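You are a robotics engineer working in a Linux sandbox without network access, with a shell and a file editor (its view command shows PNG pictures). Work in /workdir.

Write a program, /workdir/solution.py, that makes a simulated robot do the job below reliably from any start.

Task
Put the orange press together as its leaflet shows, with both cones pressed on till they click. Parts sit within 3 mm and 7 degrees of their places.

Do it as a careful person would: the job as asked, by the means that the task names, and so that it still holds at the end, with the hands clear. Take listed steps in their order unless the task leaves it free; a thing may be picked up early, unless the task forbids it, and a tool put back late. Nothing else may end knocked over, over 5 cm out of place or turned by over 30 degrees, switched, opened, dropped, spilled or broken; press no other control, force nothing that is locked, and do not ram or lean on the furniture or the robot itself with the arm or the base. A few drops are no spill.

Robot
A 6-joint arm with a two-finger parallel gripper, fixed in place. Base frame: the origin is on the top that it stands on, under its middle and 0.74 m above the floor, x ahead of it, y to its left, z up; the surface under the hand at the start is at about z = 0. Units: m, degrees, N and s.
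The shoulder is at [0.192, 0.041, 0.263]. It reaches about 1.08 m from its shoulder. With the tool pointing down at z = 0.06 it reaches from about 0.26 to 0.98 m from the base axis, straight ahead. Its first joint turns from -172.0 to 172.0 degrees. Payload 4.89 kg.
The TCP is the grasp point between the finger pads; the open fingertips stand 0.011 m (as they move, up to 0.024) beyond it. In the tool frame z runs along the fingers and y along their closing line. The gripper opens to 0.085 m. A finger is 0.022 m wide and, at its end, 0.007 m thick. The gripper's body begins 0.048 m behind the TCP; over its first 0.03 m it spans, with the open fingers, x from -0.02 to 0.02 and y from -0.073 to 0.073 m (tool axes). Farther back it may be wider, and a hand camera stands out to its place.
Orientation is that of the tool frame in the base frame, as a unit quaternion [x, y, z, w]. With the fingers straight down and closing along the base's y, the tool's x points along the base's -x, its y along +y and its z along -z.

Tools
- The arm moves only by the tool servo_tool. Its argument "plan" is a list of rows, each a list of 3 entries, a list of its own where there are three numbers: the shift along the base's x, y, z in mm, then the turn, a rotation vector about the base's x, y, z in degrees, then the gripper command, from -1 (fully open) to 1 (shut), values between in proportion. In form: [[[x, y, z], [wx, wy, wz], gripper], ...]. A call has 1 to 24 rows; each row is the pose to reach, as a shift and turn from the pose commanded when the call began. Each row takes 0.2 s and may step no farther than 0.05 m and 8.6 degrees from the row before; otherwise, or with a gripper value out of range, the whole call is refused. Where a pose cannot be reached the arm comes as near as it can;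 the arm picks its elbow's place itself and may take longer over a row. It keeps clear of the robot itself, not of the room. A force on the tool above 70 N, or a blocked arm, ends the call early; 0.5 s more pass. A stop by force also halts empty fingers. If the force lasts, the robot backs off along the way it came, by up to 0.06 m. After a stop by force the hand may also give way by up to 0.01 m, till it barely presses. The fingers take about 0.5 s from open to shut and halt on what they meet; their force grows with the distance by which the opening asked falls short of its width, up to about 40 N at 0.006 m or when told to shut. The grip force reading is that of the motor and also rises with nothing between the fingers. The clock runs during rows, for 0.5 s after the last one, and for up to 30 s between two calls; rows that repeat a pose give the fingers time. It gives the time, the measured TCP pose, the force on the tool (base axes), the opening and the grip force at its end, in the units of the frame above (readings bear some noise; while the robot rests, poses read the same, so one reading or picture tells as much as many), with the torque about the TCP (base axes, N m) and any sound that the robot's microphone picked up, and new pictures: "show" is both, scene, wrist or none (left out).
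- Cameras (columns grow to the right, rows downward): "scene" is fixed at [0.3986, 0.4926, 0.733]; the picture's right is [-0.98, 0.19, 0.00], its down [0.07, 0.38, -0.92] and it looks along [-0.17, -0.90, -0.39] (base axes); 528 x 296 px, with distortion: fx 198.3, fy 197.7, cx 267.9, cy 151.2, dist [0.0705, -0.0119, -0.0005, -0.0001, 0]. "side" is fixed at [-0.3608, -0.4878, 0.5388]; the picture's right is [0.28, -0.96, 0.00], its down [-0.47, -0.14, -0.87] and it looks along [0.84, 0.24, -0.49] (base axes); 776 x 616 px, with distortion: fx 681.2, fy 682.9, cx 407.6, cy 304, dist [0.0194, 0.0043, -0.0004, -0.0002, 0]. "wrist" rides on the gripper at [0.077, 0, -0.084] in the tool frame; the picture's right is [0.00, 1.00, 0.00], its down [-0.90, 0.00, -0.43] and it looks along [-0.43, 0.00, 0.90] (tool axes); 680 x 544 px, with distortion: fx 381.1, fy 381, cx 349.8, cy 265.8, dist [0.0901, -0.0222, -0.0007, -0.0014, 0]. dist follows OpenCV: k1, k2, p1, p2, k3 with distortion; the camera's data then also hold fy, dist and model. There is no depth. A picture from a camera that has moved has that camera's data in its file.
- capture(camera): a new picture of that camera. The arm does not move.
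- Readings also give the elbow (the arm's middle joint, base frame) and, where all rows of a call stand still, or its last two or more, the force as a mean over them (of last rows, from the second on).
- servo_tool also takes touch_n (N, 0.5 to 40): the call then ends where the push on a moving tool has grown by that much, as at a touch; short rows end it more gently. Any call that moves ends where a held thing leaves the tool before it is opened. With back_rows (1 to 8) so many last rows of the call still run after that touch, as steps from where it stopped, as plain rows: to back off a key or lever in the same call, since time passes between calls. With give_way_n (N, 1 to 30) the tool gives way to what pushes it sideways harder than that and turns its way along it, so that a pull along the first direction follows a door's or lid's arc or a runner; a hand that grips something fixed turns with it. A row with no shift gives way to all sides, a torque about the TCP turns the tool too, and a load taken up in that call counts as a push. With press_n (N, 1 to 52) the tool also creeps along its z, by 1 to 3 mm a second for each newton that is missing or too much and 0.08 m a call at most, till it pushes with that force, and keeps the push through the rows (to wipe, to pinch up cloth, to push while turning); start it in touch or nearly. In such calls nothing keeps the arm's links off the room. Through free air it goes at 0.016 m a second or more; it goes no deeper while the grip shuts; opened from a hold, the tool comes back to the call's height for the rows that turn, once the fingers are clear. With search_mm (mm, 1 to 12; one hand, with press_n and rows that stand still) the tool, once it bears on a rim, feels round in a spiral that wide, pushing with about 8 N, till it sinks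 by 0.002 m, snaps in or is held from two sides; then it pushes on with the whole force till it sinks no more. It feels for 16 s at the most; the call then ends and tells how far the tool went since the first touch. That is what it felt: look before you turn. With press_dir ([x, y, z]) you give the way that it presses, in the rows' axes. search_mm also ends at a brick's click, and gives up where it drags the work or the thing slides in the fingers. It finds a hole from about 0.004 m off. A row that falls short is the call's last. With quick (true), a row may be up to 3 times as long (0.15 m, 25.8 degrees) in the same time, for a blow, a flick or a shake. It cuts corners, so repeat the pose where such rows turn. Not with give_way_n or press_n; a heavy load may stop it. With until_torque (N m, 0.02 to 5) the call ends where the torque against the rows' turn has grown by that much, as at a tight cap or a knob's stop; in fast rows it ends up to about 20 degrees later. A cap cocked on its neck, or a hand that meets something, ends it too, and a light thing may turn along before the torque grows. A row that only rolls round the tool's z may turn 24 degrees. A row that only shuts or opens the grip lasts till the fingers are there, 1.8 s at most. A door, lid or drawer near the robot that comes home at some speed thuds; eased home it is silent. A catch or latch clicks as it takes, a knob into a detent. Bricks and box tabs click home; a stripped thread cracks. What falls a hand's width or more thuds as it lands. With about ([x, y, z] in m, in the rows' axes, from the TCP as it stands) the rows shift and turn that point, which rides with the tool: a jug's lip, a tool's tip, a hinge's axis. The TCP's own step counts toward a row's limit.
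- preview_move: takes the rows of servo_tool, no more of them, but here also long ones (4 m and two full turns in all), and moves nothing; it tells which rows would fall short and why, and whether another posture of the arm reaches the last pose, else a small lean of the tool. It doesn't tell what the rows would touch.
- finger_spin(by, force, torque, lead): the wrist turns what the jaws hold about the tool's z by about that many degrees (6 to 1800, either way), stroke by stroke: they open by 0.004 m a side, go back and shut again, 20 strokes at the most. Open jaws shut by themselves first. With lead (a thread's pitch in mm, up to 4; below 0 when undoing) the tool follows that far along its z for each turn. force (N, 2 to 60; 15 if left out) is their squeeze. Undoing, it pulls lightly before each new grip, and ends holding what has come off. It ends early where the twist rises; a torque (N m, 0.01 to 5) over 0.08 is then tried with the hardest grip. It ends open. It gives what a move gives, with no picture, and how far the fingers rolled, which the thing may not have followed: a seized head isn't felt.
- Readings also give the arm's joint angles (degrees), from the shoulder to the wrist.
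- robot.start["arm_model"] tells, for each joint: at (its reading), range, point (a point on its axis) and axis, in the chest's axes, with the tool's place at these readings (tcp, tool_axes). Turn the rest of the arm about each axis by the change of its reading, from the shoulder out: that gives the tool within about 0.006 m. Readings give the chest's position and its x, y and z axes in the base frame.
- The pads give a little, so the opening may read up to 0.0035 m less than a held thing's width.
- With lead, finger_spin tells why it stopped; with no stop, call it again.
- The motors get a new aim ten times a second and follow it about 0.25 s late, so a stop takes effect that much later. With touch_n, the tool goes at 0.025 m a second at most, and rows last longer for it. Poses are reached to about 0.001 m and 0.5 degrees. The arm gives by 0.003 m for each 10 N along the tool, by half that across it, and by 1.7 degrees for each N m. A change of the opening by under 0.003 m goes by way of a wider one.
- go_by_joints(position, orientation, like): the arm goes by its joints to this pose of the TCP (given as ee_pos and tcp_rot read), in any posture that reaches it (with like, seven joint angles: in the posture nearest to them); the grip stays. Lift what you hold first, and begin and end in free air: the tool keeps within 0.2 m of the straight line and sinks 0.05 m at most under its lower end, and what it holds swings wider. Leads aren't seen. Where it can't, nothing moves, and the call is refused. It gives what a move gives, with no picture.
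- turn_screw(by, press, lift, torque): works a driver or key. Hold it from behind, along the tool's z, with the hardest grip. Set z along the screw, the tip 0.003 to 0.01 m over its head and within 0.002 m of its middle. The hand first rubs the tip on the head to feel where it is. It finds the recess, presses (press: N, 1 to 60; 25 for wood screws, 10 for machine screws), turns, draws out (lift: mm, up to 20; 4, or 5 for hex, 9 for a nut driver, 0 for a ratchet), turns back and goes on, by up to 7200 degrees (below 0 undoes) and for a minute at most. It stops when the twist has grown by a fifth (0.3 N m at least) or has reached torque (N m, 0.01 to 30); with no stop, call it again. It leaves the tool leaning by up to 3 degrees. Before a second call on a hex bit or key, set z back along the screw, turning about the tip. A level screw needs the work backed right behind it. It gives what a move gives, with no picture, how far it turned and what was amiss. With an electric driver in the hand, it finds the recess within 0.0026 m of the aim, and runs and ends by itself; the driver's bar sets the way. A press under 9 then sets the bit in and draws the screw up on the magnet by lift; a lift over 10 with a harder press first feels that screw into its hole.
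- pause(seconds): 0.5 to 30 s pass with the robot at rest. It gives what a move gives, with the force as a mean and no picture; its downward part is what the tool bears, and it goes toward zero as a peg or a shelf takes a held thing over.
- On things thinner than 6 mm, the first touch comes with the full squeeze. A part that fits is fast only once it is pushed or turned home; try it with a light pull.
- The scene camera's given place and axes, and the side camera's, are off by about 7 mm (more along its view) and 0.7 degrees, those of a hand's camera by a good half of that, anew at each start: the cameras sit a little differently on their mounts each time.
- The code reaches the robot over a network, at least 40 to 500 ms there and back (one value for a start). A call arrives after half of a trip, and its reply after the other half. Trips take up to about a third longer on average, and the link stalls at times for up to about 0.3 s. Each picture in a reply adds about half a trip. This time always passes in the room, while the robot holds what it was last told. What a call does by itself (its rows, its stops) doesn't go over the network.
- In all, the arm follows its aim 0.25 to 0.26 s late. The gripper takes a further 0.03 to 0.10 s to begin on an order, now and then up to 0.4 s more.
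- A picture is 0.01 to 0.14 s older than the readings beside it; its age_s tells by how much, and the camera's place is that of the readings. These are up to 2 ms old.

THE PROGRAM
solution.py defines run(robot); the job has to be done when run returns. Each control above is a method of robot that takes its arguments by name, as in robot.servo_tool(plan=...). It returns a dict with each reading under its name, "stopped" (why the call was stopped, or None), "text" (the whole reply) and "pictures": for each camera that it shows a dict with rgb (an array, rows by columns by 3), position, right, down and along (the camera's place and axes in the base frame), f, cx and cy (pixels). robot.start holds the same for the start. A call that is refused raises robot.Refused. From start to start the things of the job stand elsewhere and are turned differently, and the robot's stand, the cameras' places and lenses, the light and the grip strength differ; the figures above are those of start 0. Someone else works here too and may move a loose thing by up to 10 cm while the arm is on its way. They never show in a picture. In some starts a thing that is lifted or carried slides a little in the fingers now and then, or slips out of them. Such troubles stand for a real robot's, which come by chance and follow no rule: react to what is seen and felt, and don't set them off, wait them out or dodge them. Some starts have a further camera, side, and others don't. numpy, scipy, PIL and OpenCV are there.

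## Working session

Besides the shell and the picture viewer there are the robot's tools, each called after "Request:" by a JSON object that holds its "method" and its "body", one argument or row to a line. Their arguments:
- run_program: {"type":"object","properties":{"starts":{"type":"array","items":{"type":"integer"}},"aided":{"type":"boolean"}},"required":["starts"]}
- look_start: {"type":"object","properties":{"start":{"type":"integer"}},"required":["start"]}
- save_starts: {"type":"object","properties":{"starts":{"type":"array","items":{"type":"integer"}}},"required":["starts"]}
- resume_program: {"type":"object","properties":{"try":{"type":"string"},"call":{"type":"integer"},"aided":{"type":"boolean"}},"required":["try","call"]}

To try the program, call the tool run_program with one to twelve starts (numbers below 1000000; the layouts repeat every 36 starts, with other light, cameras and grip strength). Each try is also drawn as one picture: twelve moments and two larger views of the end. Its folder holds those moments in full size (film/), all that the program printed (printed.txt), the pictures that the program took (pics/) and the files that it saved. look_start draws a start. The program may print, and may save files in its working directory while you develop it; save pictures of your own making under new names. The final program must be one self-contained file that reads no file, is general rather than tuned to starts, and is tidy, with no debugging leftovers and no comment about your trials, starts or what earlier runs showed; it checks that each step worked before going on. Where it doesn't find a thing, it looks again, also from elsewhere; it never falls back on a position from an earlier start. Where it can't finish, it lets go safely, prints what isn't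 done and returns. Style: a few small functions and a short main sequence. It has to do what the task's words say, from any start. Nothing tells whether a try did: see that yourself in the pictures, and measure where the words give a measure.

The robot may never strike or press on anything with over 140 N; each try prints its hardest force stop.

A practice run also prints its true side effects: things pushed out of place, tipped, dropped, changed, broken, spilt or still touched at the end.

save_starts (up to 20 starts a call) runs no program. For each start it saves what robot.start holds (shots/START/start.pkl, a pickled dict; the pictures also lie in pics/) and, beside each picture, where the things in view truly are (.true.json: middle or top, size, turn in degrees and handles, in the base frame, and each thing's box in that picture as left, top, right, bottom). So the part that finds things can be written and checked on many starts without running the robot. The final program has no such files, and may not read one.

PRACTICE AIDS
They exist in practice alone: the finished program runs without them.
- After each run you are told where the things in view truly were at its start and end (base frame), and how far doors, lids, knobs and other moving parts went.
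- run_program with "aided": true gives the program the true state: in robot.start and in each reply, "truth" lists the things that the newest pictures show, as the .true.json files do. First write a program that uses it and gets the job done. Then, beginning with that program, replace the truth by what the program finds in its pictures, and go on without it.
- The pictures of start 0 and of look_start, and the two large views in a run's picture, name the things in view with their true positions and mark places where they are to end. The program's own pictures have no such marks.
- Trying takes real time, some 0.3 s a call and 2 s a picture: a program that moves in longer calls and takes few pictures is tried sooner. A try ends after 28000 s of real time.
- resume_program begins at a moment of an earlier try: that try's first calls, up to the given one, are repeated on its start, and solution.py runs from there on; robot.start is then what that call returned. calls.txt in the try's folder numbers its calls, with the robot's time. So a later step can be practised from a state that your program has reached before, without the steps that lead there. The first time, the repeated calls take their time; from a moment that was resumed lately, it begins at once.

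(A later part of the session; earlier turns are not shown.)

View /workdir/runs/002_start1/pics/000_side.png

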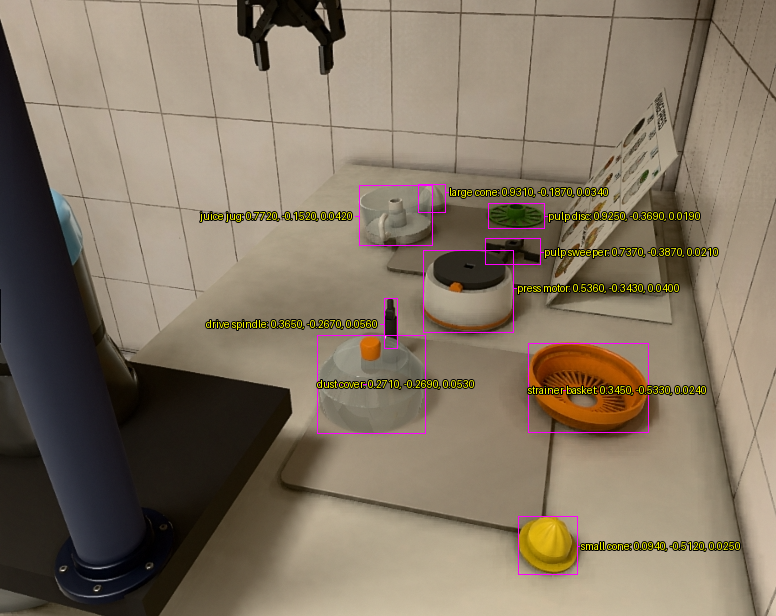

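View /workdir/runs/002_start1/pics/000_wrist.png

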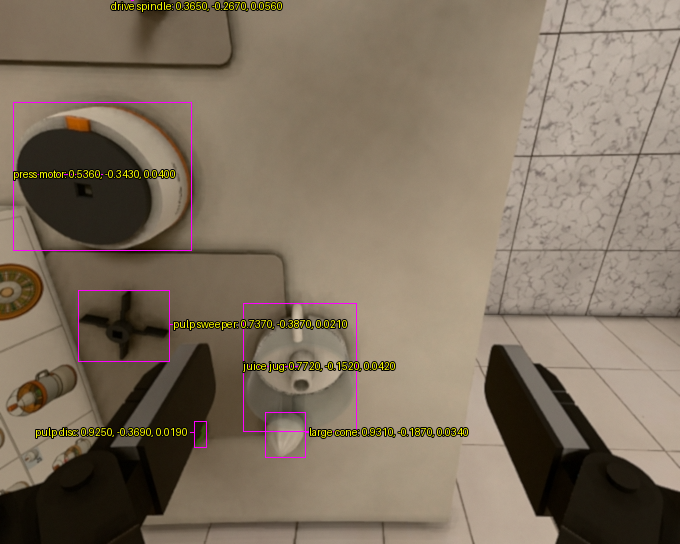

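```bash
cd /workdir; cat > tab.py <<'E'
import json,pickle,glob
names=None
T={}
for s in range(36):
    th={}
    for c in ['scene','wrist','side']:
        try:
            for t in json.load(open(f'shots/{s}/pics/000_{c}.true.json'))['things']: th[t['name']]=t
        except FileNotFoundError: pass
    T[s]=th
allnames=sorted({n for s in T for n in T[s]})
print(allnames)
for n in allnames:
    print(n)
    for s in T:
        t=T[s].get(n)
        if t: print('  ',s,t['centre'],t['size'],t['yaw'],t['tilt'],t['foot_top_z'],{k:v for k,v in t.items() if k not in('name','centre','size','yaw','tilt','foot_top_z','box')} or '')
for s in range(36):
    d=pickle.load(open(f'shots/{s}/start.pkl','rb'))
    print(s,d['ee_pos'],d['tcp_rot'],{c:(p['rgb'].shape[:2],p['f'],list(map(float,p['position']))) for c,p in d['pictures'].items()})
E
python3 tab.py > tab.txt; head -c 29000 tab.txt
```

```text
['drive spindle', 'dust cover', 'juice jug', 'large cone', 'orange press leaflet', 'parts board', 'press motor', 'pulp disc', 'pulp sweeper', 'small cone', 'strainer basket']
drive spindle
   0 [0.375, -0.249, 0.056] [0.017, 0.017, 0.096] 180.0 0 [0.008, 0.104] 
   1 [0.365, -0.267, 0.056] [0.017, 0.017, 0.096] -179.0 0 [0.008, 0.104] 
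   2 [0.366, -0.266, 0.056] [0.017, 0.017, 0.096] -180.0 0 [0.008, 0.104] 
   3 [0.378, -0.277, 0.056] [0.017, 0.017, 0.096] 180.0 0 [0.008, 0.104] 
   4 [0.367, -0.252, 0.056] [0.017, 0.017, 0.096] -178.0 0 [0.008, 0.104] 
   5 [0.331, -0.271, 0.056] [0.017, 0.017, 0.096] 176.0 0 [0.008, 0.104] 
   6 [0.375, -0.272, 0.056] [0.017, 0.017, 0.096] 178.0 0 [0.008, 0.104] 
   7 [0.315, -0.269, 0.056] [0.017, 0.017, 0.096] -179.0 0 [0.008, 0.104] 
   8 [0.372, -0.269, 0.056] [0.017, 0.017, 0.096] 175.0 0 [0.008, 0.104] 
   9 [0.317, -0.22, 0.056] [0.017, 0.017, 0.096] 179.0 0 [0.008, 0.104] 
   10 [0.36, -0.224, 0.056] [0.017, 0.017, 0.096] -176.0 0 [0.008, 0.104] 
   11 [0.367, -0.26, 0.056] [0.017, 0.017, 0.096] -179.0 0 [0.008, 0.104] 
   12 [0.379, -0.275, 0.056] [0.017, 0.017, 0.096] 177.0 0 [0.008, 0.104] 
   13 [0.378, -0.255, 0.056] [0.017, 0.017, 0.096] 179.0 0 [0.008, 0.104] 
   14 [0.373, -0.275, 0.056] [0.017, 0.017, 0.096] -179.0 0 [0.008, 0.104] 
   15 [0.376, -0.267, 0.056] [0.017, 0.017, 0.096] 178.0 0 [0.008, 0.104] 
   16 [0.364, -0.244, 0.056] [0.017, 0.017, 0.096] -175.0 0 [0.008, 0.104] 
   17 [0.372, -0.232, 0.056] [0.017, 0.017, 0.096] 176.0 0 [0.008, 0.104] 
   18 [0.361, -0.22, 0.056] [0.017, 0.017, 0.096] -177.0 0 [0.008, 0.104] 
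   19 [0.375, -0.249, 0.056] [0.017, 0.017, 0.096] -180.0 0 [0.008, 0.104] 
   20 [0.27, -0.267, 0.056] [0.017, 0.017, 0.096] -178.0 0 [0.008, 0.104] 
   21 [0.374, -0.244, 0.056] [0.017, 0.017, 0.096] 179.0 0 [0.008, 0.104] 
   22 [0.363, -0.237, 0.056] [0.017, 0.017, 0.096] -176.0 0 [0.008, 0.104] 
   23 [0.429, 0.093, 0.056] [0.017, 0.017, 0.096] -136.0 0 [0.008, 0.104] 
   24 [0.381, -0.29, 0.056] [0.017, 0.017, 0.096] 178.0 0 [0.008, 0.104] 
   25 [0.39, -0.218, 0.056] [0.017, 0.017, 0.096] -179.0 0 [0.008, 0.104] 
   26 [0.375, -0.249, 0.056] [0.017, 0.017, 0.096] -180.0 0 [0.008, 0.104] 
   27 [0.38, 0.06, 0.056] [0.017, 0.017, 0.096] -132.0 0 [0.008, 0.104] 
   28 [0.363, -0.272, 0.056] [0.017, 0.017, 0.096] -179.0 0 [0.008, 0.104] 
   29 [0.532, -0.224, 0.056] [0.017, 0.017, 0.096] -43.0 0 [0.008, 0.104] 
   30 [0.373, -0.297, 0.056] [0.017, 0.017, 0.096] 175.0 0 [0.008, 0.104] 
   31 [0.36, -0.212, 0.056] [0.017, 0.017, 0.096] -177.0 0 [0.008, 0.104] 
   32 [0.371, -0.295, 0.056] [0.017, 0.017, 0.096] 177.0 0 [0.008, 0.104] 
   33 [0.375, -0.249, 0.056] [0.017, 0.017, 0.096] -180.0 0 [0.008, 0.104] 
   34 [0.317, -0.193, 0.056] [0.017, 0.017, 0.096] 178.0 0 [0.008, 0.104] 
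   35 [0.415, 0.039, 0.056] [0.017, 0.017, 0.096] -135.0 0 [0.008, 0.104] 
dust cover
   0 [0.195, -0.264, 0.053] [0.136, 0.136, 0.089] 180.0 0 [0.008, 0.097] 
   1 [0.271, -0.269, 0.053] [0.136, 0.136, 0.089] 93.0 0 [0.008, 0.097] 
   2 [0.325, -0.166, 0.05] [0.136, 0.136, 0.089] 86.0 4 [0.0, 0.099] 
   3 [0.198, -0.291, 0.053] [0.136, 0.136, 0.089] 180.0 0 [0.008, 0.097] 
   4 [0.187, -0.273, 0.053] [0.136, 0.136, 0.089] -178.0 0 [0.008, 0.097] 
   5 [0.151, -0.275, 0.053] [0.136, 0.136, 0.089] 176.0 0 [0.008, 0.097] 
   6 [0.195, -0.281, 0.053] [0.136, 0.136, 0.089] 178.0 0 [0.008, 0.097] 
   7 [0.136, -0.288, 0.053] [0.136, 0.136, 0.089] -179.0 0 [0.008, 0.097] 
   8 [0.192, -0.267, 0.053] [0.136, 0.136, 0.089] 175.0 0 [0.008, 0.097] 
   9 [0.285, -0.399, 0.053] [0.136, 0.136, 0.089] -33.0 0 [0.008, 0.097] 
   10 [0.258, -0.273, 0.053] [0.136, 0.136, 0.089] -177.0 0 [0.008, 0.097] 
   11 [0.261, -0.187, 0.051] [0.136, 0.136, 0.089] 177.0 6 [0.0, 0.103] 
   12 [0.199, -0.281, 0.053] [0.136, 0.136, 0.089] 177.0 0 [0.008, 0.097] 
   13 [0.198, -0.267, 0.053] [0.136, 0.136, 0.089] 179.0 0 [0.008, 0.097] 
   14 [0.273, -0.253, 0.053] [0.136, 0.136, 0.089] 172.0 0 [0.008, 0.097] 
   15 [0.195, -0.277, 0.053] [0.136, 0.136, 0.089] 178.0 0 [0.008, 0.097] 
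   16 [0.185, -0.274, 0.053] [0.136, 0.136, 0.089] -175.0 0 [0.008, 0.097] 
   17 [0.273, -0.203, 0.053] [0.136, 0.136, 0.089] -92.0 0 [0.008, 0.097] 
   18 [0.26, -0.215, 0.053] [0.136, 0.136, 0.089] 179.0 0 [0.008, 0.097] 
   19 [0.195, -0.264, 0.053] [0.136, 0.136, 0.089] 180.0 0 [0.008, 0.097] 
   20 [0.091, -0.289, 0.053] [0.136, 0.136, 0.089] -178.0 0 [0.008, 0.097] 
   21 [0.194, -0.256, 0.053] [0.136, 0.136, 0.089] 179.0 0 [0.008, 0.097] 
   22 [0.184, -0.266, 0.053] [0.136, 0.136, 0.089] -176.0 0 [0.008, 0.097] 
   23 [0.312, -0.194, 0.05] [0.136, 0.136, 0.089] 148.0 5 [-0.001, 0.102] 
   24 [0.201, -0.3, 0.053] [0.136, 0.136, 0.089] 178.0 0 [0.008, 0.097] 
   25 [0.099, -0.325, 0.05] [0.136, 0.136, 0.089] -134.0 5 [-0.002, 0.102] 
   26 [0.195, -0.264, 0.053] [0.136, 0.136, 0.089] -180.0 0 [0.008, 0.097] 
   27 [0.279, -0.217, 0.051] [0.136, 0.136, 0.089] -9.0 6 [-0.003, 0.106] 
   28 [0.184, -0.29, 0.053] [0.136, 0.136, 0.089] -179.0 0 [0.008, 0.097] 
   29 [0.673, -0.337, 0.053] [0.136, 0.136, 0.089] -43.0 0 [0.008, 0.097] 
   30 [0.274, -0.246, 0.053] [0.136, 0.136, 0.089] 172.0 0 [0.008, 0.097] 
   31 [0.18, -0.295, 0.053] [0.136, 0.136, 0.089] 95.0 0 [0.008, 0.097] 
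   32 [0.19, -0.3, 0.053] [0.136, 0.136, 0.089] 177.0 0 [0.008, 0.097] 
   33 [0.195, -0.264, 0.053] [0.136, 0.136, 0.089] -180.0 0 [0.008, 0.097] 
   34 [0.153, -0.289, 0.053] [0.136, 0.136, 0.089] -117.0 0 [0.008, 0.097] 
   35 [0.277, -0.236, 0.05] [0.136, 0.136, 0.089] -99.0 5 [-0.002, 0.102] 
juice jug
   0 [0.752, -0.166, 0.042] [0.176, 0.14, 0.072] 76.0 8 [-0.008, 0.091] 
   1 [0.772, -0.152, 0.042] [0.176, 0.14, 0.072] -179.0 6 [-0.001, 0.085] 
   2 [0.539, -0.138, 0.036] [0.176, 0.14, 0.072] 80.0 0 [0.0, 0.072] 
   3 [0.748, -0.249, 0.044] [0.176, 0.14, 0.072] -159.0 0 [0.008, 0.08] 
   4 [0.748, -0.205, 0.044] [0.176, 0.14, 0.072] 126.0 0 [0.008, 0.08] 
   5 [0.693, -0.168, 0.042] [0.176, 0.14, 0.072] 49.0 7 [-0.008, 0.091] 
   6 [0.737, -0.265, 0.044] [0.176, 0.14, 0.072] 177.0 0 [0.008, 0.08] 
   7 [0.69, -0.17, 0.043] [0.176, 0.14, 0.072] -144.0 5 [-0.003, 0.088] 
   8 [0.746, -0.187, 0.044] [0.176, 0.14, 0.072] 32.0 0 [0.008, 0.08] 
   9 [0.676, -0.195, 0.044] [0.176, 0.14, 0.072] -179.0 0 [0.008, 0.08] 
   10 [0.727, -0.264, 0.044] [0.176, 0.14, 0.072] -180.0 0 [0.008, 0.08] 
   11 [0.724, -0.263, 0.044] [0.176, 0.14, 0.072] 179.0 0 [0.008, 0.08] 
   12 [0.742, -0.155, 0.041] [0.176, 0.14, 0.072] 130.0 6 [-0.006, 0.088] 
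   13 [0.745, -0.158, 0.041] [0.176, 0.14, 0.072] 137.0 6 [-0.006, 0.088] 
   14 [0.73, -0.26, 0.044] [0.176, 0.14, 0.072] -174.0 0 [0.008, 0.08] 
   15 [0.662, -0.14, 0.042] [0.176, 0.14, 0.072] -174.0 5 [-0.001, 0.084] 
   16 [0.685, -0.133, 0.041] [0.176, 0.14, 0.072] -5.0 4 [-0.001, 0.084] 
   17 [0.743, -0.158, 0.043] [0.176, 0.14, 0.072] 15.0 7 [-0.004, 0.091] 
   18 [0.733, -0.13, 0.043] [0.176, 0.14, 0.072] 8.0 7 [-0.002, 0.088] 
   19 [0.728, -0.266, 0.044] [0.176, 0.14, 0.072] 178.0 0 [0.008, 0.08] 
   20 [0.569, -0.155, 0.042] [0.176, 0.14, 0.072] -172.0 5 [-0.001, 0.084] 
   21 [0.708, -0.265, 0.044] [0.176, 0.14, 0.072] 84.0 0 [0.008, 0.08] 
   22 [0.761, -0.22, 0.044] [0.176, 0.14, 0.072] -87.0 0 [0.008, 0.08] 
   23 [0.664, 0.413, 0.043] [0.176, 0.14, 0.072] -32.0 5 [-0.002, 0.088] 
   24 [0.739, -0.159, 0.044] [0.176, 0.14, 0.072] 93.0 0 [0.008, 0.08] 
   25 [0.762, -0.171, 0.041] [0.176, 0.14, 0.072] 46.0 6 [-0.007, 0.089] 
   26 [0.741, -0.181, 0.044] [0.176, 0.14, 0.072] 12.0 0 [0.008, 0.08] 
   27 [0.618, 0.354, 0.044] [0.176, 0.14, 0.072] -101.0 6 [-0.004, 0.092] 
   28 [0.644, -0.167, 0.041] [0.176, 0.14, 0.072] 0.0 4 [-0.002, 0.085] 
   29 [0.239, -0.043, 0.04] [0.176, 0.14, 0.072] -143.0 5 [-0.004, 0.085] 
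   30 [0.728, -0.229, 0.044] [0.176, 0.14, 0.072] -107.0 0 [0.008, 0.08] 
   31 [0.73, -0.254, 0.044] [0.176, 0.14, 0.072] 178.0 0 [0.008, 0.08] 
   32 [0.702, -0.218, 0.044] [0.176, 0.14, 0.072] 91.0 0 [0.008, 0.08] 
   33 [0.728, -0.24, 0.044] [0.176, 0.14, 0.072] -180.0 0 [0.008, 0.08] 
   34 [0.7, -0.124, 0.042] [0.176, 0.14, 0.072] 100.0 8 [-0.007, 0.091] 
   35 [0.617, 0.319, 0.044] [0.176, 0.14, 0.072] -29.0 0 [0.008, 0.08] 
large cone
   0 [1.056, -0.326, 0.026] [0.057, 0.057, 0.051] -35.0 0 [0.0, 0.051] 
   1 [0.931, -0.187, 0.034] [0.057, 0.057, 0.051] -8.0 0 [0.008, 0.059] 
   2 [0.928, -0.187, 0.032] [0.057, 0.057, 0.051] -136.0 14 [-0.002, 0.065] 
   3 [0.924, -0.252, 0.034] [0.057, 0.057, 0.051] -6.0 0 [0.008, 0.059] 
   4 [0.929, -0.232, 0.034] [0.057, 0.057, 0.051] -105.0 0 [0.008, 0.059] 
   5 [0.984, -0.338, 0.026] [0.057, 0.057, 0.051] 177.0 0 [0.0, 0.051] 
   6 [0.88, -0.258, 0.034] [0.057, 0.057, 0.051] 155.0 0 [0.008, 0.059] 
   7 [0.853, -0.228, 0.034] [0.057, 0.057, 0.051] -180.0 0 [0.008, 0.059] 
   8 [0.981, -0.304, 0.03] [0.057, 0.057, 0.051] 46.0 9 [-0.002, 0.061] 
   9 [0.851, -0.148, 0.034] [0.057, 0.057, 0.051] 91.0 0 [0.008, 0.059] 
   10 [0.87, -0.219, 0.034] [0.057, 0.057, 0.051] -45.0 0 [0.008, 0.059] 
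   11 [0.912, -0.182, 0.032] [0.057, 0.057, 0.051] -44.0 14 [-0.003, 0.066] 
   12 [0.571, -0.15, 0.026] [0.057, 0.057, 0.051] 17.0 0 [0.0, 0.051] 
   13 [0.962, -0.266, 0.031] [0.057, 0.057, 0.051] -158.0 12 [-0.002, 0.064] 
   14 [0.879, -0.208, 0.034] [0.057, 0.057, 0.051] -175.0 0 [0.008, 0.059] 
   15 [0.942, -0.168, 0.031] [0.057, 0.057, 0.051] 70.0 12 [-0.002, 0.064] 
   16 [0.933, -0.158, 0.031] [0.057, 0.057, 0.051] 44.0 12 [-0.001, 0.063] 
   17 [0.949, -0.193, 0.032] [0.057, 0.057, 0.051] 3.0 14 [0.0, 0.064] 
   18 [1.022, -0.236, 0.026] [0.057, 0.057, 0.051] 116.0 0 [0.0, 0.051] 
   19 [0.884, -0.17, 0.03] [0.057, 0.057, 0.051] -136.0 9 [-0.002, 0.061] 
   20 [0.846, -0.237, 0.034] [0.057, 0.057, 0.051] 158.0 0 [0.008, 0.059] 
   21 [0.956, -0.202, 0.03] [0.057, 0.057, 0.051] 111.0 11 [0.0, 0.061] 
   22 [0.927, -0.285, 0.034] [0.057, 0.057, 0.051] 144.0 0 [0.008, 0.059] 
   23 [0.758, 0.537, 0.026] [0.057, 0.057, 0.051] -12.0 0 [0.0, 0.051] 
   24 [0.908, -0.201, 0.034] [0.057, 0.057, 0.051] -106.0 0 [0.008, 0.059] 
   25 [0.94, -0.246, 0.034] [0.057, 0.057, 0.051] -171.0 0 [0.008, 0.059] 
   26 [0.925, -0.212, 0.034] [0.057, 0.057, 0.051] 20.0 0 [0.008, 0.059] 
   27 [0.742, 0.464, 0.034] [0.057, 0.057, 0.051] 46.0 0 [0.008, 0.059] 
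   28 [0.838, -0.188, 0.034] [0.057, 0.057, 0.051] 119.0 0 [0.008, 0.059] 
   29 [0.344, 0.248, 0.034] [0.057, 0.057, 0.051] 74.0 0 [0.008, 0.059] 
   30 [0.912, -0.134, 0.026] [0.057, 0.057, 0.051] -177.0 0 [0.0, 0.051] 
   31 [0.92, -0.194, 0.034] [0.057, 0.057, 0.051] -176.0 0 [0.008, 0.059] 
   32 [0.948, -0.209, 0.032] [0.057, 0.057, 0.051] 94.0 14 [-0.001, 0.065] 
   33 [0.919, -0.173, 0.034] [0.057, 0.057, 0.051] 72.0 0 [0.008, 0.059] 
   34 [0.906, -0.165, 0.031] [0.057, 0.057, 0.051] -25.0 13 [-0.002, 0.065] 
   35 [0.843, 0.416, 0.034] [0.057, 0.057, 0.051] 90.0 0 [0.008, 0.059] 
orange press leaflet
   13 [0.774, -0.578, 0.133] [0.42, 0.193, 0.265] 178.0 0 [0.0, 0.265] 
   16 [0.793, -0.552, 0.133] [0.42, 0.193, 0.265] -177.0 0 [0.0, 0.265] 
   34 [0.738, -0.528, 0.133] [0.42, 0.193, 0.265] -179.0 0 [0.0, 0.265] 
parts board
   0 [0.275, -0.334, 0.016] [0.32, 0.29, 0.032] 180.0 0 [0.0, 0.032] 
   4 [0.27, -0.341, 0.016] [0.32, 0.29, 0.032] -178.0 0 [0.0, 0.032] 
   5 [0.226, -0.35, 0.016] [0.32, 0.29, 0.032] 176.0 0 [0.0, 0.032] 
   7 [0.217, -0.356, 0.016] [0.32, 0.29, 0.032] -179.0 0 [0.0, 0.032] 
   8 [0.265, -0.344, 0.016] [0.32, 0.29, 0.032] 175.0 0 [0.0, 0.032] 
   9 [0.216, -0.304, 0.016] [0.32, 0.29, 0.032] 179.0 0 [0.0, 0.032] 
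   10 [0.267, -0.316, 0.016] [0.32, 0.29, 0.032] -176.0 0 [0.0, 0.032] 
   11 [0.268, -0.346, 0.016] [0.32, 0.29, 0.032] -179.0 0 [0.0, 0.032] 
   13 [0.276, -0.338, 0.016] [0.32, 0.29, 0.032] 179.0 0 [0.0, 0.032] 
   15 [0.273, -0.349, 0.016] [0.32, 0.29, 0.032] 178.0 0 [0.0, 0.032] 
   16 [0.787, -0.311, 0.004] [0.32, 0.29, 0.008] -177.0 0 [0.0, 0.008] 
   18 [0.265, -0.31, 0.016] [0.32, 0.29, 0.032] -177.0 0 [0.0, 0.032] 
   19 [0.275, -0.334, 0.016] [0.32, 0.29, 0.032] 180.0 0 [0.0, 0.032] 
   20 [0.173, -0.356, 0.016] [0.32, 0.29, 0.032] -178.0 0 [0.0, 0.032] 
   21 [0.273, -0.327, 0.016] [0.32, 0.29, 0.032] 179.0 0 [0.0, 0.032] 
   22 [0.269, -0.329, 0.016] [0.32, 0.29, 0.032] -176.0 0 [0.0, 0.032] 
   23 [0.417, -0.038, 0.016] [0.32, 0.29, 0.032] -136.0 0 [0.0, 0.032] 
   24 [0.279, -0.372, 0.016] [0.32, 0.29, 0.032] 178.0 0 [0.0, 0.032] 
   25 [0.291, -0.305, 0.016] [0.32, 0.29, 0.032] -179.0 0 [0.0, 0.032] 
   29 [0.315, 0.155, 0.004] [0.32, 0.29, 0.008] -48.0 0 [0.0, 0.008] 
   30 [0.265, -0.372, 0.016] [0.32, 0.29, 0.032] 175.0 0 [0.0, 0.032] 
   32 [0.266, -0.374, 0.016] [0.32, 0.29, 0.032] 177.0 0 [0.0, 0.032] 
   34 [0.737, -0.286, 0.004] [0.32, 0.29, 0.008] -179.0 0 [0.0, 0.008] 
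   35 [0.405, -0.091, 0.016] [0.32, 0.29, 0.032] -135.0 0 [0.0, 0.032] 
press motor
   0 [0.53, -0.334, 0.04] [0.142, 0.142, 0.08] 180.0 0 [0.0, 0.08] 
   1 [0.536, -0.343, 0.04] [0.142, 0.142, 0.08] 172.0 0 [0.0, 0.08] 
   2 [0.534, -0.342, 0.04] [0.142, 0.142, 0.08] -179.0 0 [0.0, 0.08] 
   3 [0.535, -0.232, 0.04] [0.142, 0.142, 0.08] 175.0 0 [0.0, 0.08] 
   4 [0.525, -0.225, 0.04] [0.142, 0.142, 0.08] 5.0 0 [0.0, 0.08] 
   5 [0.485, -0.373, 0.04] [0.142, 0.142, 0.08] 87.0 0 [0.0, 0.08] 
   6 [0.53, -0.244, 0.04] [0.142, 0.142, 0.08] -95.0 0 [0.0, 0.08] 
   7 [0.483, -0.274, 0.04] [0.142, 0.142, 0.08] 4.0 0 [0.0, 0.08] 
   8 [0.53, -0.334, 0.04] [0.142, 0.142, 0.08] 180.0 0 [0.0, 0.08] 
   9 [0.48, -0.284, 0.04] [0.142, 0.142, 0.08] 180.0 0 [0.0, 0.08] 
   10 [0.527, -0.253, 0.04] [0.142, 0.142, 0.08] 178.0 0 [0.0, 0.08] 
   11 [0.53, -0.334, 0.04] [0.142, 0.142, 0.08] 180.0 0 [0.0, 0.08] 
   12 [0.53, -0.334, 0.04] [0.142, 0.142, 0.08] 180.0 0 [0.0, 0.08] 
   13 [0.53, -0.334, 0.04] [0.142, 0.142, 0.08] 180.0 0 [0.0, 0.08] 
   14 [0.53, -0.334, 0.04] [0.142, 0.142, 0.08] 180.0 0 [0.0, 0.08] 
   15 [0.532, -0.325, 0.04] [0.142, 0.142, 0.08] 175.0 0 [0.0, 0.08] 
   16 [0.53, -0.334, 0.04] [0.142, 0.142, 0.08] 180.0 0 [0.0, 0.08] 
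   17 [0.529, -0.334, 0.04] [0.142, 0.142, 0.08] 176.0 0 [0.0, 0.08] 
   18 [0.53, -0.284, 0.04] [0.142, 0.142, 0.08] 180.0 0 [0.0, 0.08] 
   19 [0.53, -0.334, 0.04] [0.142, 0.142, 0.08] 180.0 0 [0.0, 0.08] 
   20 [0.428, -0.351, 0.04] [0.142, 0.142, 0.08] 178.0 0 [0.0, 0.08] 
   21 [0.529, -0.287, 0.04] [0.142, 0.142, 0.08] -93.0 0 [0.0, 0.08] 
   22 [0.53, -0.334, 0.04] [0.142, 0.142, 0.08] -180.0 0 [0.0, 0.08] 
   23 [0.611, 0.139, 0.04] [0.142, 0.142, 0.08] -135.0 0 [0.0, 0.08] 
   24 [0.53, -0.334, 0.04] [0.142, 0.142, 0.08] 180.0 0 [0.0, 0.08] 
   25 [0.543, -0.332, 0.04] [0.142, 0.142, 0.08] 180.0 0 [0.0, 0.08] 
   26 [0.531, -0.321, 0.04] [0.142, 0.142, 0.08] -175.0 0 [0.0, 0.08] 
   27 [0.576, 0.103, 0.04] [0.142, 0.142, 0.08] -135.0 0 [0.0, 0.08] 
   28 [0.523, -0.353, 0.04] [0.142, 0.142, 0.08] 179.0 0 [0.0, 0.08] 
   29 [0.496, -0.024, 0.04] [0.142, 0.142, 0.08] -45.0 0 [0.0, 0.08] 
   30 [0.538, -0.33, 0.04] [0.142, 0.142, 0.08] -173.0 0 [0.0, 0.08] 
   31 [0.53, -0.334, 0.04] [0.142, 0.142, 0.08] 180.0 0 [0.0, 0.08] 
   32 [0.53, -0.334, 0.04] [0.142, 0.142, 0.08] 180.0 0 [0.0, 0.08] 
   33 [0.526, -0.213, 0.04] [0.142, 0.142, 0.08] 175.0 0 [0.0, 0.08] 
   34 [0.48, -0.284, 0.04] [0.142, 0.142, 0.08] 180.0 0 [0.0, 0.08] 
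   35 [0.576, 0.103, 0.04] [0.142, 0.142, 0.08] -135.0 0 [0.0, 0.08] 
pulp disc
   0 [0.873, -0.407, 0.019] [0.114, 0.114, 0.021] -179.0 0 [0.008, 0.029] 
   1 [0.925, -0.369, 0.019] [0.114, 0.114, 0.021] -40.0 0 [0.008, 0.029] 
   2 [0.875, -0.414, 0.019] [0.114, 0.114, 0.021] 180.0 0 [0.008, 0.029] 
   3 [0.882, -0.417, 0.019] [0.114, 0.114, 0.021] -179.0 0 [0.008, 0.029] 
   4 [0.95, -0.373, 0.018] [0.114, 0.114, 0.021] 70.0 8 [-0.002, 0.038] 
   5 [0.825, -0.414, 0.019] [0.114, 0.114, 0.021] -180.0 0 [0.008, 0.029] 
   6 [0.948, -0.4, 0.019] [0.114, 0.114, 0.021] -171.0 0 [0.008, 0.029] 
   7 [0.905, -0.386, 0.017] [0.114, 0.114, 0.021] 92.0 7 [0.0, 0.035] 
   8 [0.877, -0.409, 0.019] [0.114, 0.114, 0.021] 175.0 0 [0.008, 0.029] 
   9 [0.907, -0.282, 0.017] [0.114, 0.114, 0.021] 146.0 7 [-0.002, 0.037] 
   10 [0.9, -0.395, 0.019] [0.114, 0.114, 0.021] 101.0 0 [0.008, 0.029] 
   11 [0.868, -0.417, 0.019] [0.114, 0.114, 0.021] 179.0 0 [0.008, 0.029] 
   12 [0.93, -0.37, 0.019] [0.114, 0.114, 0.021] -103.0 0 [0.008, 0.029] 
   13 [0.903, -0.378, 0.019] [0.114, 0.114, 0.021] -175.0 0 [0.008, 0.029] 
   14 [0.964, -0.359, 0.018] [0.114, 0.114, 0.021] 32.0 7 [-0.002, 0.038] 
   15 [0.88, -0.386, 0.019] [0.114, 0.114, 0.021] -179.0 0 [0.008, 0.029] 
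   16 [0.934, -0.302, 0.019] [0.114, 0.114, 0.021] -45.0 0 [0.008, 0.029] 
   17 [0.87, -0.393, 0.019] [0.114, 0.114, 0.021] 180.0 0 [0.008, 0.029] 
   18 [0.874, -0.362, 0.019] [0.114, 0.114, 0.021] -179.0 0 [0.008, 0.029] 
   19 [0.921, -0.385, 0.019] [0.114, 0.114, 0.021] 90.0 0 [0.008, 0.029] 
   20 [0.841, -0.355, 0.019] [0.114, 0.114, 0.021] -3.0 0 [0.008, 0.029] 
   21 [0.91, -0.372, 0.019] [0.114, 0.114, 0.021] -135.0 0 [0.008, 0.029] 
   22 [0.877, -0.402, 0.019] [0.114, 0.114, 0.021] -178.0 0 [0.008, 0.029] 
   23 [0.886, 0.465, 0.017] [0.114, 0.114, 0.021] -92.0 7 [-0.003, 0.037] 
   24 [0.936, -0.335, 0.019] [0.114, 0.114, 0.021] 47.0 0 [0.008, 0.029] 
   25 [0.804, -0.391, 0.019] [0.114, 0.114, 0.021] 134.0 0 [0.008, 0.029] 
   26 [0.88, -0.406, 0.019] [0.114, 0.114, 0.021] 176.0 0 [0.008, 0.029] 
   27 [0.876, 0.29, 0.019] [0.114, 0.114, 0.021] -135.0 0 [0.008, 0.029] 
   28 [0.963, -0.374, 0.016] [0.114, 0.114, 0.021] -10.0 6 [-0.001, 0.034] 
   29 [0.247, 0.333, 0.017] [0.114, 0.114, 0.021] 137.0 6 [0.0, 0.034] 
   30 [0.883, -0.413, 0.019] [0.114, 0.114, 0.021] 179.0 0 [0.008, 0.029] 
   31 [0.925, -0.366, 0.019] [0.114, 0.114, 0.021] 171.0 0 [0.008, 0.029] 
   32 [0.916, -0.382, 0.019] [0.114, 0.114, 0.021] -30.0 0 [0.008, 0.029] 
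   33 [0.902, -0.304, 0.019] [0.114, 0.114, 0.021] -170.0 0 [0.008, 0.029] 
   34 [0.888, -0.332, 0.019] [0.114, 0.114, 0.021] -153.0 0 [0.008, 0.029] 
   35 [0.876, 0.291, 0.019] [0.114, 0.114, 0.021] -135.0 0 [0.008, 0.029] 
pulp sweeper
   0 [0.701, -0.375, 0.021] [0.104, 0.104, 0.026] 68.0 0 [0.008, 0.034] 
   1 [0.737, -0.387, 0.021] [0.104, 0.104, 0.026] 165.0 0 [0.008, 0.034] 
   2 [0.758, -0.205, 0.021] [0.104, 0.104, 0.026] -82.0 0 [0.008, 0.034] 
   3 [0.717, -0.425, 0.021] [0.104, 0.104, 0.026] -159.0 0 [0.008, 0.034] 
   4 [0.71, -0.419, 0.021] [0.104, 0.104, 0.026] -160.0 0 [0.008, 0.034] 
   5 [0.66, -0.419, 0.021] [0.104, 0.104, 0.026] -160.0 0 [0.008, 0.034] 
   6 [0.713, -0.419, 0.021] [0.104, 0.104, 0.026] -163.0 0 [0.008, 0.034] 
   7 [0.66, -0.419, 0.021] [0.104, 0.104, 0.026] -160.0 0 [0.008, 0.034] 
   8 [0.712, -0.4, 0.021] [0.104, 0.104, 0.026] -165.0 0 [0.008, 0.034] 
   9 [0.663, -0.35, 0.021] [0.104, 0.104, 0.026] -159.0 0 [0.008, 0.034] 
   10 [0.623, -0.409, 0.019] [0.104, 0.104, 0.026] 94.0 8 [-0.005, 0.042] 
   11 [0.703, -0.418, 0.021] [0.104, 0.104, 0.026] -162.0 0 [0.008, 0.034] 
   12 [0.73, -0.395, 0.021] [0.104, 0.104, 0.026] 114.0 0 [0.008, 0.034] 
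   13 [0.709, -0.42, 0.021] [0.104, 0.104, 0.026] -162.0 0 [0.008, 0.034] 
   14 [0.506, -0.484, 0.013] [0.104, 0.104, 0.026] -178.0 0 [0.0, 0.026] 
   15 [0.715, -0.394, 0.021] [0.104, 0.104, 0.026] -159.0 0 [0.008, 0.034] 
   16 [0.716, -0.399, 0.021] [0.104, 0.104, 0.026] -157.0 0 [0.008, 0.034] 
   17 [0.705, -0.397, 0.021] [0.104, 0.104, 0.026] -160.0 0 [0.008, 0.034] 
   18 [0.695, -0.339, 0.021] [0.104, 0.104, 0.026] 142.0 0 [0.008, 0.034] 
   19 [0.707, -0.421, 0.021] [0.104, 0.104, 0.026] -162.0 0 [0.008, 0.034] 
   20 [0.658, -0.341, 0.021] [0.104, 0.104, 0.026] 8.0 0 [0.008, 0.034] 
   21 [0.504, -0.503, 0.013] [0.104, 0.104, 0.026] 0.0 0 [0.0, 0.026] 
   22 [0.712, -0.413, 0.021] [0.104, 0.104, 0.026] -158.0 0 [0.008, 0.034] 
   23 [0.793, 0.235, 0.021] [0.104, 0.104, 0.026] -150.0 0 [0.008, 0.034] 
   24 [0.692, -0.346, 0.021] [0.104, 0.104, 0.026] -79.0 0 [0.008, 0.034] 
   25 [0.548, -0.168, 0.013] [0.104, 0.104, 0.026] -38.0 0 [0.0, 0.026] 
   26 [0.715, -0.4, 0.021] [0.104, 0.104, 0.026] -164.0 0 [0.008, 0.034] 
   27 [0.763, 0.17, 0.021] [0.104, 0.104, 0.026] -115.0 0 [0.008, 0.034] 
   28 [0.708, -0.413, 0.021] [0.104, 0.104, 0.026] -159.0 0 [0.008, 0.034] 
   29 [0.429, 0.157, 0.021] [0.104, 0.104, 0.026] -28.0 0 [0.008, 0.034] 
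   30 [0.718, -0.417, 0.021] [0.104, 0.104, 0.026] -161.0 0 [0.008, 0.034] 
   31 [0.708, -0.408, 0.021] [0.104, 0.104, 0.026] -162.0 0 [0.008, 0.034] 
   32 [0.76, -0.396, 0.021] [0.104, 0.104, 0.026] 18.0 0 [0.008, 0.034] 
   33 [0.712, -0.395, 0.021] [0.104, 0.104, 0.026] -160.0 0 [0.008, 0.034] 
   34 [0.664, -0.374, 0.021] [0.104, 0.104, 0.026] -159.0 0 [0.008, 0.034] 
   35 [0.763, 0.17, 0.021] [0.104, 0.104, 0.026] -115.0 0 [0.008, 0.034] 
small cone
   0 [0.122, -0.504, 0.025] [0.057, 0.057, 0.041] 80.0 9 [0.0, 0.049] 
   1 [0.094, -0.512, 0.025] [0.057, 0.057, 0.041] 158.0 9 [-0.001, 0.051] 
   2 [0.195, -0.49, 0.029] [0.057, 0.057, 0.041] 17.0 0 [0.008, 0.049] 
   3 [0.312, -0.293, 0.029] [0.057, 0.057, 0.041] 178.0 0 [0.008, 0.049] 
   4 [0.223, -0.5, 0.026] [0.057, 0.057, 0.041] -38.0 13 [-0.002, 0.055] 
   5 [0.268, -0.355, 0.029] [0.057, 0.057, 0.041] -149.0 0 [0.008, 0.049] 
   6 [0.184, -0.468, 0.029] [0.057, 0.057, 0.041] 42.0 0 [0.008, 0.049] 
   7 [0.265, -0.414, 0.029] [0.057, 0.057, 0.041] 91.0 0 [0.008, 0.049] 
   8 [0.182, -0.477, 0.029] [0.057, 0.057, 0.041] -66.0 0 [0.008, 0.049] 
   9 [0.259, -0.119, 0.021] [0.057, 0.057, 0.041] -169.0 0 [0.0, 0.041] 
   10 [0.255, -0.457, 0.029] [0.057, 0.057, 0.041] 109.0 0 [0.008, 0.049] 
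   11 [0.202, -0.42, 0.029] [0.057, 0.057, 0.041] -144.0 0 [0.008, 0.049] 
   12 [0.144, -0.511, 0.026] [0.057, 0.057, 0.041] -64.0 11 [-0.002, 0.053] 
   13 [0.146, -0.488, 0.027] [0.057, 0.057, 0.041] -179.0 15 [0.0, 0.055] 
   14 [0.15, -0.505, 0.029] [0.057, 0.057, 0.041] 45.0 0 [0.008, 0.049] 
   15 [0.31, -0.263, 0.029] [0.057, 0.057, 0.041] -93.0 0 [0.008, 0.049] 
   16 [0.121, -0.467, 0.029] [0.057, 0.057, 0.041] 82.0 0 [0.008, 0.049] 
   17 [0.141, -0.324, 0.029] [0.057, 0.057, 0.041] -137.0 0 [0.008, 0.049] 
   18 [0.147, -0.403, 0.029] [0.057, 0.057, 0.041] -141.0 0 [0.008, 0.049] 
   19 [0.433, -0.136, 0.021] [0.057, 0.057, 0.041] 32.0 0 [0.0, 0.041] 
   20 [0.071, -0.405, 0.029] [0.057, 0.057, 0.041] -86.0 0 [0.008, 0.049] 
   21 [0.074, -0.402, 0.021] [0.057, 0.057, 0.041] 176.0 0 [0.0, 0.041] 
   22 [0.151, -0.427, 0.029] [0.057, 0.057, 0.041] 11.0 0 [0.008, 0.049] 
   23 [0.354, 0.081, 0.029] [0.057, 0.057, 0.041] -71.0 0 [0.008, 0.049] 
   24 [0.163, -0.488, 0.029] [0.057, 0.057, 0.041] -64.0 0 [0.008, 0.049] 
   25 [0.332, -0.509, 0.021] [0.057, 0.057, 0.041] 154.0 0 [0.0, 0.041] 
   26 [0.159, -0.564, 0.021] [0.057, 0.057, 0.041] -155.0 0 [0.0, 0.041] 
   27 [0.46, 0.039, 0.029] [0.057, 0.057, 0.041] -135.0 0 [0.008, 0.049] 
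   28 [0.117, -0.49, 0.029] [0.057, 0.057, 0.041] -71.0 0 [0.008, 0.049] 
   29 [0.833, -0.199, 0.029] [0.057, 0.057, 0.041] -96.0 0 [0.008, 0.049] 
   30 [0.442, -0.15, 0.021] [0.057, 0.057, 0.041] -150.0 0 [0.0, 0.041] 
   31 [0.152, -0.452, 0.029] [0.057, 0.057, 0.041] -12.0 0 [0.008, 0.049] 
   32 [0.183, -0.474, 0.029] [0.057, 0.057, 0.041] 145.0 0 [0.008, 0.049] 
   33 [0.255, -0.39, 0.029] [0.057, 0.057, 0.041] -89.0 0 [0.008, 0.049] 
   34 [0.151, -0.487, 0.021] [0.057, 0.057, 0.041] 145.0 0 [0.0, 0.041] 
   35 [0.377, 0.148, 0.021] [0.057, 0.057, 0.041] -43.0 0 [0.0, 0.041] 
strainer basket
   0 [0.337, -0.455, 0.027] [0.145, 0.145, 0.039] 155.0 0 [0.008, 0.047] 
   1 [0.345, -0.533, 0.024] [0.145, 0.145, 0.039] -84.0 5 [-0.002, 0.05] 
   2 [0.341, -0.417, 0.027] [0.145, 0.145, 0.039] -180.0 0 [0.008, 0.047] 
   3 [0.352, -0.428, 0.027] [0.145, 0.145, 0.039] 180.0 0 [0.008, 0.047] 
   4 [0.39, -0.457, 0.027] [0.145, 0.145, 0.039] 86.0 0 [0.008, 0.047] 
   5 [0.281, -0.51, 0.026] [0.145, 0.145, 0.039] -108.0 7 [-0.003, 0.055] 
   6 [0.444, -0.539, 0.024] [0.145, 0.145, 0.039] 113.0 5 [-0.001, 0.049] 
   7 [0.334, -0.537, 0.024] [0.145, 0.145, 0.039] 4.0 5 [-0.001, 0.05] 
   8 [0.333, -0.417, 0.027] [0.145, 0.145, 0.039] 175.0 0 [0.008, 0.047] 
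   9 [0.096, -0.389, 0.027] [0.145, 0.145, 0.039] -90.0 0 [0.008, 0.047] 
   10 [0.447, -0.55, 0.019] [0.145, 0.145, 0.039] 73.0 0 [0.0, 0.039] 
   11 [0.344, -0.411, 0.027] [0.145, 0.145, 0.039] -179.0 0 [0.008, 0.047] 
   12 [0.346, -0.425, 0.027] [0.145, 0.145, 0.039] 177.0 0 [0.008, 0.047] 
   13 [0.384, -0.508, 0.025] [0.145, 0.145, 0.039] 85.0 6 [-0.002, 0.052] 
   14 [0.329, -0.446, 0.027] [0.145, 0.145, 0.039] 157.0 0 [0.008, 0.047] 
   15 [0.357, -0.52, 0.025] [0.145, 0.145, 0.039] 4.0 6 [-0.002, 0.052] 
   16 [0.365, -0.433, 0.027] [0.145, 0.145, 0.039] -180.0 0 [0.008, 0.047] 
   17 [0.286, -0.476, 0.025] [0.145, 0.145, 0.039] -91.0 6 [-0.002, 0.052] 
   18 [0.354, -0.44, 0.027] [0.145, 0.145, 0.039] -8.0 0 [0.008, 0.047] 
   19 [0.145, -0.482, 0.027] [0.145, 0.145, 0.039] 149.0 7 [-0.005, 0.059] 
   20 [0.228, -0.461, 0.027] [0.145, 0.145, 0.039] 1.0 0 [0.008, 0.047] 
   21 [0.262, -0.447, 0.027] [0.145, 0.145, 0.039] 53.0 0 [0.008, 0.047] 
   22 [0.349, -0.389, 0.027] [0.145, 0.145, 0.039] -176.0 0 [0.008, 0.047] 
   23 [0.517, -0.033, 0.027] [0.145, 0.145, 0.039] -136.0 0 [0.008, 0.047] 
   24 [0.443, -0.55, 0.024] [0.145, 0.145, 0.039] 170.0 5 [-0.004, 0.052] 
   25 [0.367, -0.37, 0.027] [0.145, 0.145, 0.039] -179.0 0 [0.008, 0.047] 
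   26 [0.347, -0.457, 0.027] [0.145, 0.145, 0.039] -82.0 0 [0.008, 0.047] 
   27 [0.543, -0.157, 0.024] [0.145, 0.145, 0.039] -61.0 5 [-0.003, 0.051] 
   28 [0.331, -0.491, 0.027] [0.145, 0.145, 0.039] -15.0 0 [0.008, 0.047] 
   29 [0.754, -0.008, 0.019] [0.145, 0.145, 0.039] -136.0 0 [0.0, 0.039] 
   30 [0.159, -0.459, 0.027] [0.145, 0.145, 0.039] 170.0 0 [0.008, 0.047] 
   31 [0.293, -0.47, 0.025] [0.145, 0.145, 0.039] 85.0 6 [-0.002, 0.052] 
   32 [0.421, -0.517, 0.026] [0.145, 0.145, 0.039] 171.0 7 [-0.004, 0.056] 
   33 [0.434, -0.426, 0.027] [0.145, 0.145, 0.039] -4.0 0 [0.008, 0.047] 
   34 [0.348, -0.508, 0.019] [0.145, 0.145, 0.039] -38.0 0 [0.0, 0.039] 
   35 [0.481, -0.114, 0.027] [0.145, 0.145, 0.039] -107.0 0 [0.008, 0.047] 
0 [0.3319, -0.4279, 0.3079] [0.0, 1.0, 0.0, 0.0] {'scene': ((296, 528), 198.3, [0.3986, 0.4926, 0.733]), 'wrist': ((544, 680), 381.1, [0.2547, -0.4282, 0.3925]), 'side': ((616, 776), 681.2, [-0.3608, -0.4878, 0.5388])}
1 [0.5157, -0.0869, 0.3705] [0.0, 1.0, 0.0, 0.0] {'scene': ((296, 528), 222.2, [0.3973, 0.4929, 0.7307]), 'wrist': ((544, 680), 381.1, [0.4394, -0.087, 0.4551]), 'side': ((616, 776), 669.6, [-0.3832, -0.4986, 0.5491])}
2 [0.5656, 0.0516, 0.3667] [0.0, 1.0, 0.0, 0.0] {'scene': ((296, 528), 188.6, [0.224, 0.4932, 0.574]), 'wrist': ((544, 680), 381.1, [0.4883, 0.0512, 0.4512]), 'side': ((616, 776), 856.1, [-0.6964, -0.5527, 0.4174])}
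3 [0.6425, 0.0727, 0.3458] [0.0, 1.0, 0.0, 0.0] {'scene': ((296, 528), 222.4, [0.221, 0.4951, 0.7301]), 'wrist': ((544, 680), 381.1, [0.5671, 0.0726, 0.4281]), 'side': ((616, 776), 815.1, [-0.3048, -0.5016, 0.5005])}
4 [0.4073, -0.2124, 0.3273] [0.0, 1.0, 0.0, 0.0] {'scene': ((296, 528), 246.8, [0.4025, 0.4934, 0.7326]), 'wrist': ((544, 680), 381.1, [0.3307, -0.2118, 0.4119]), 'side': ((616, 776), 856.1, [-0.3443, -0.2659, 0.4418])}
5 [0.3065, -0.5671, 0.3113] [0.0, 1.0, 0.0, 0.0] {'scene': ((296, 528), 209.9, [0.4007, 0.4929, 0.7326]), 'wrist': ((544, 680), 381.1, [0.23, -0.5672, 0.3958]), 'side': ((616, 776), 767.5, [-0.368, -0.441, 0.3621])}
6 [0.5469, 0.0794, 0.3049] [0.0, 1.0, 0.0, 0.0] {'scene': ((296, 528), 154.4, [0.405, 0.6435, 0.5764]), 'wrist': ((544, 680), 381.1, [0.4705, 0.0793, 0.3894]), 'side': ((616, 776), 856.1, [-0.1981, 0.1571, 0.5587])}
7 [0.4317, -0.217, 0.3572] [0.0, 1.0, -0.001, -0.001] {'scene': ((296, 528), 194.3, [0.404, 0.6456, 0.7311]), 'wrist': ((544, 680), 381.1, [0.3553, -0.2167, 0.4419]), 'side': ((616, 776), 765.6, [-0.3847, -0.3894, 0.3887])}
8 [0.1544, -0.3558, 0.3729] [0.0, 1.0, 0.0, 0.0] {'scene': ((296, 528), 177.9, [0.4032, 0.6424, 0.5756]), 'wrist': ((544, 680), 381.1, [0.0783, -0.3561, 0.4575]), 'side': ((616, 776), 856.1, [-0.3724, -0.2645, 0.3801])}
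9 [0.0862, -0.3785, 0.3576] [0.0, 1.0, 0.0, 0.0] {'scene': ((296, 528), 183.7, [0.2203, 0.6435, 0.7312]), 'wrist': ((544, 680), 381.1, [0.0092, -0.3789, 0.4422]), 'side': ((616, 776), 856.1, [0.5468, 0.1964, 1.4818])}
10 [0.2969, -0.4755, 0.3489] [0.0, 1.0, 0.0, 0.0] {'scene': ((296, 528), 206.9, [0.3971, 0.4941, 0.7317]), 'wrist': ((544, 680), 381.1, [0.2198, -0.4757, 0.4335]), 'side': ((616, 776), 846.8, [-0.2799, -0.2053, 0.3635])}
11 [0.384, -0.2623, 0.3751] [0.0, 1.0, 0.0, 0.0] {'scene': ((296, 528), 236.8, [0.3986, 0.6428, 0.7326]), 'wrist': ((544, 680), 381.1, [0.3072, -0.2627, 0.4597]), 'side': ((616, 776), 781.6, [-0.3381, -0.3519, 0.4259])}
12 [0.44, -0.066, 0.3634] [0.0, 1.0, 0.0, 0.0] {'scene': ((296, 528), 176.3, [0.4009, 0.6445, 0.7301]), 'wrist': ((544, 680), 381.1, [0.3621, -0.0661, 0.448]), 'side': ((616, 776), 736.3, [-0.4054, -0.2508, 0.418])}
13 [0.412, -0.389, 0.27
```

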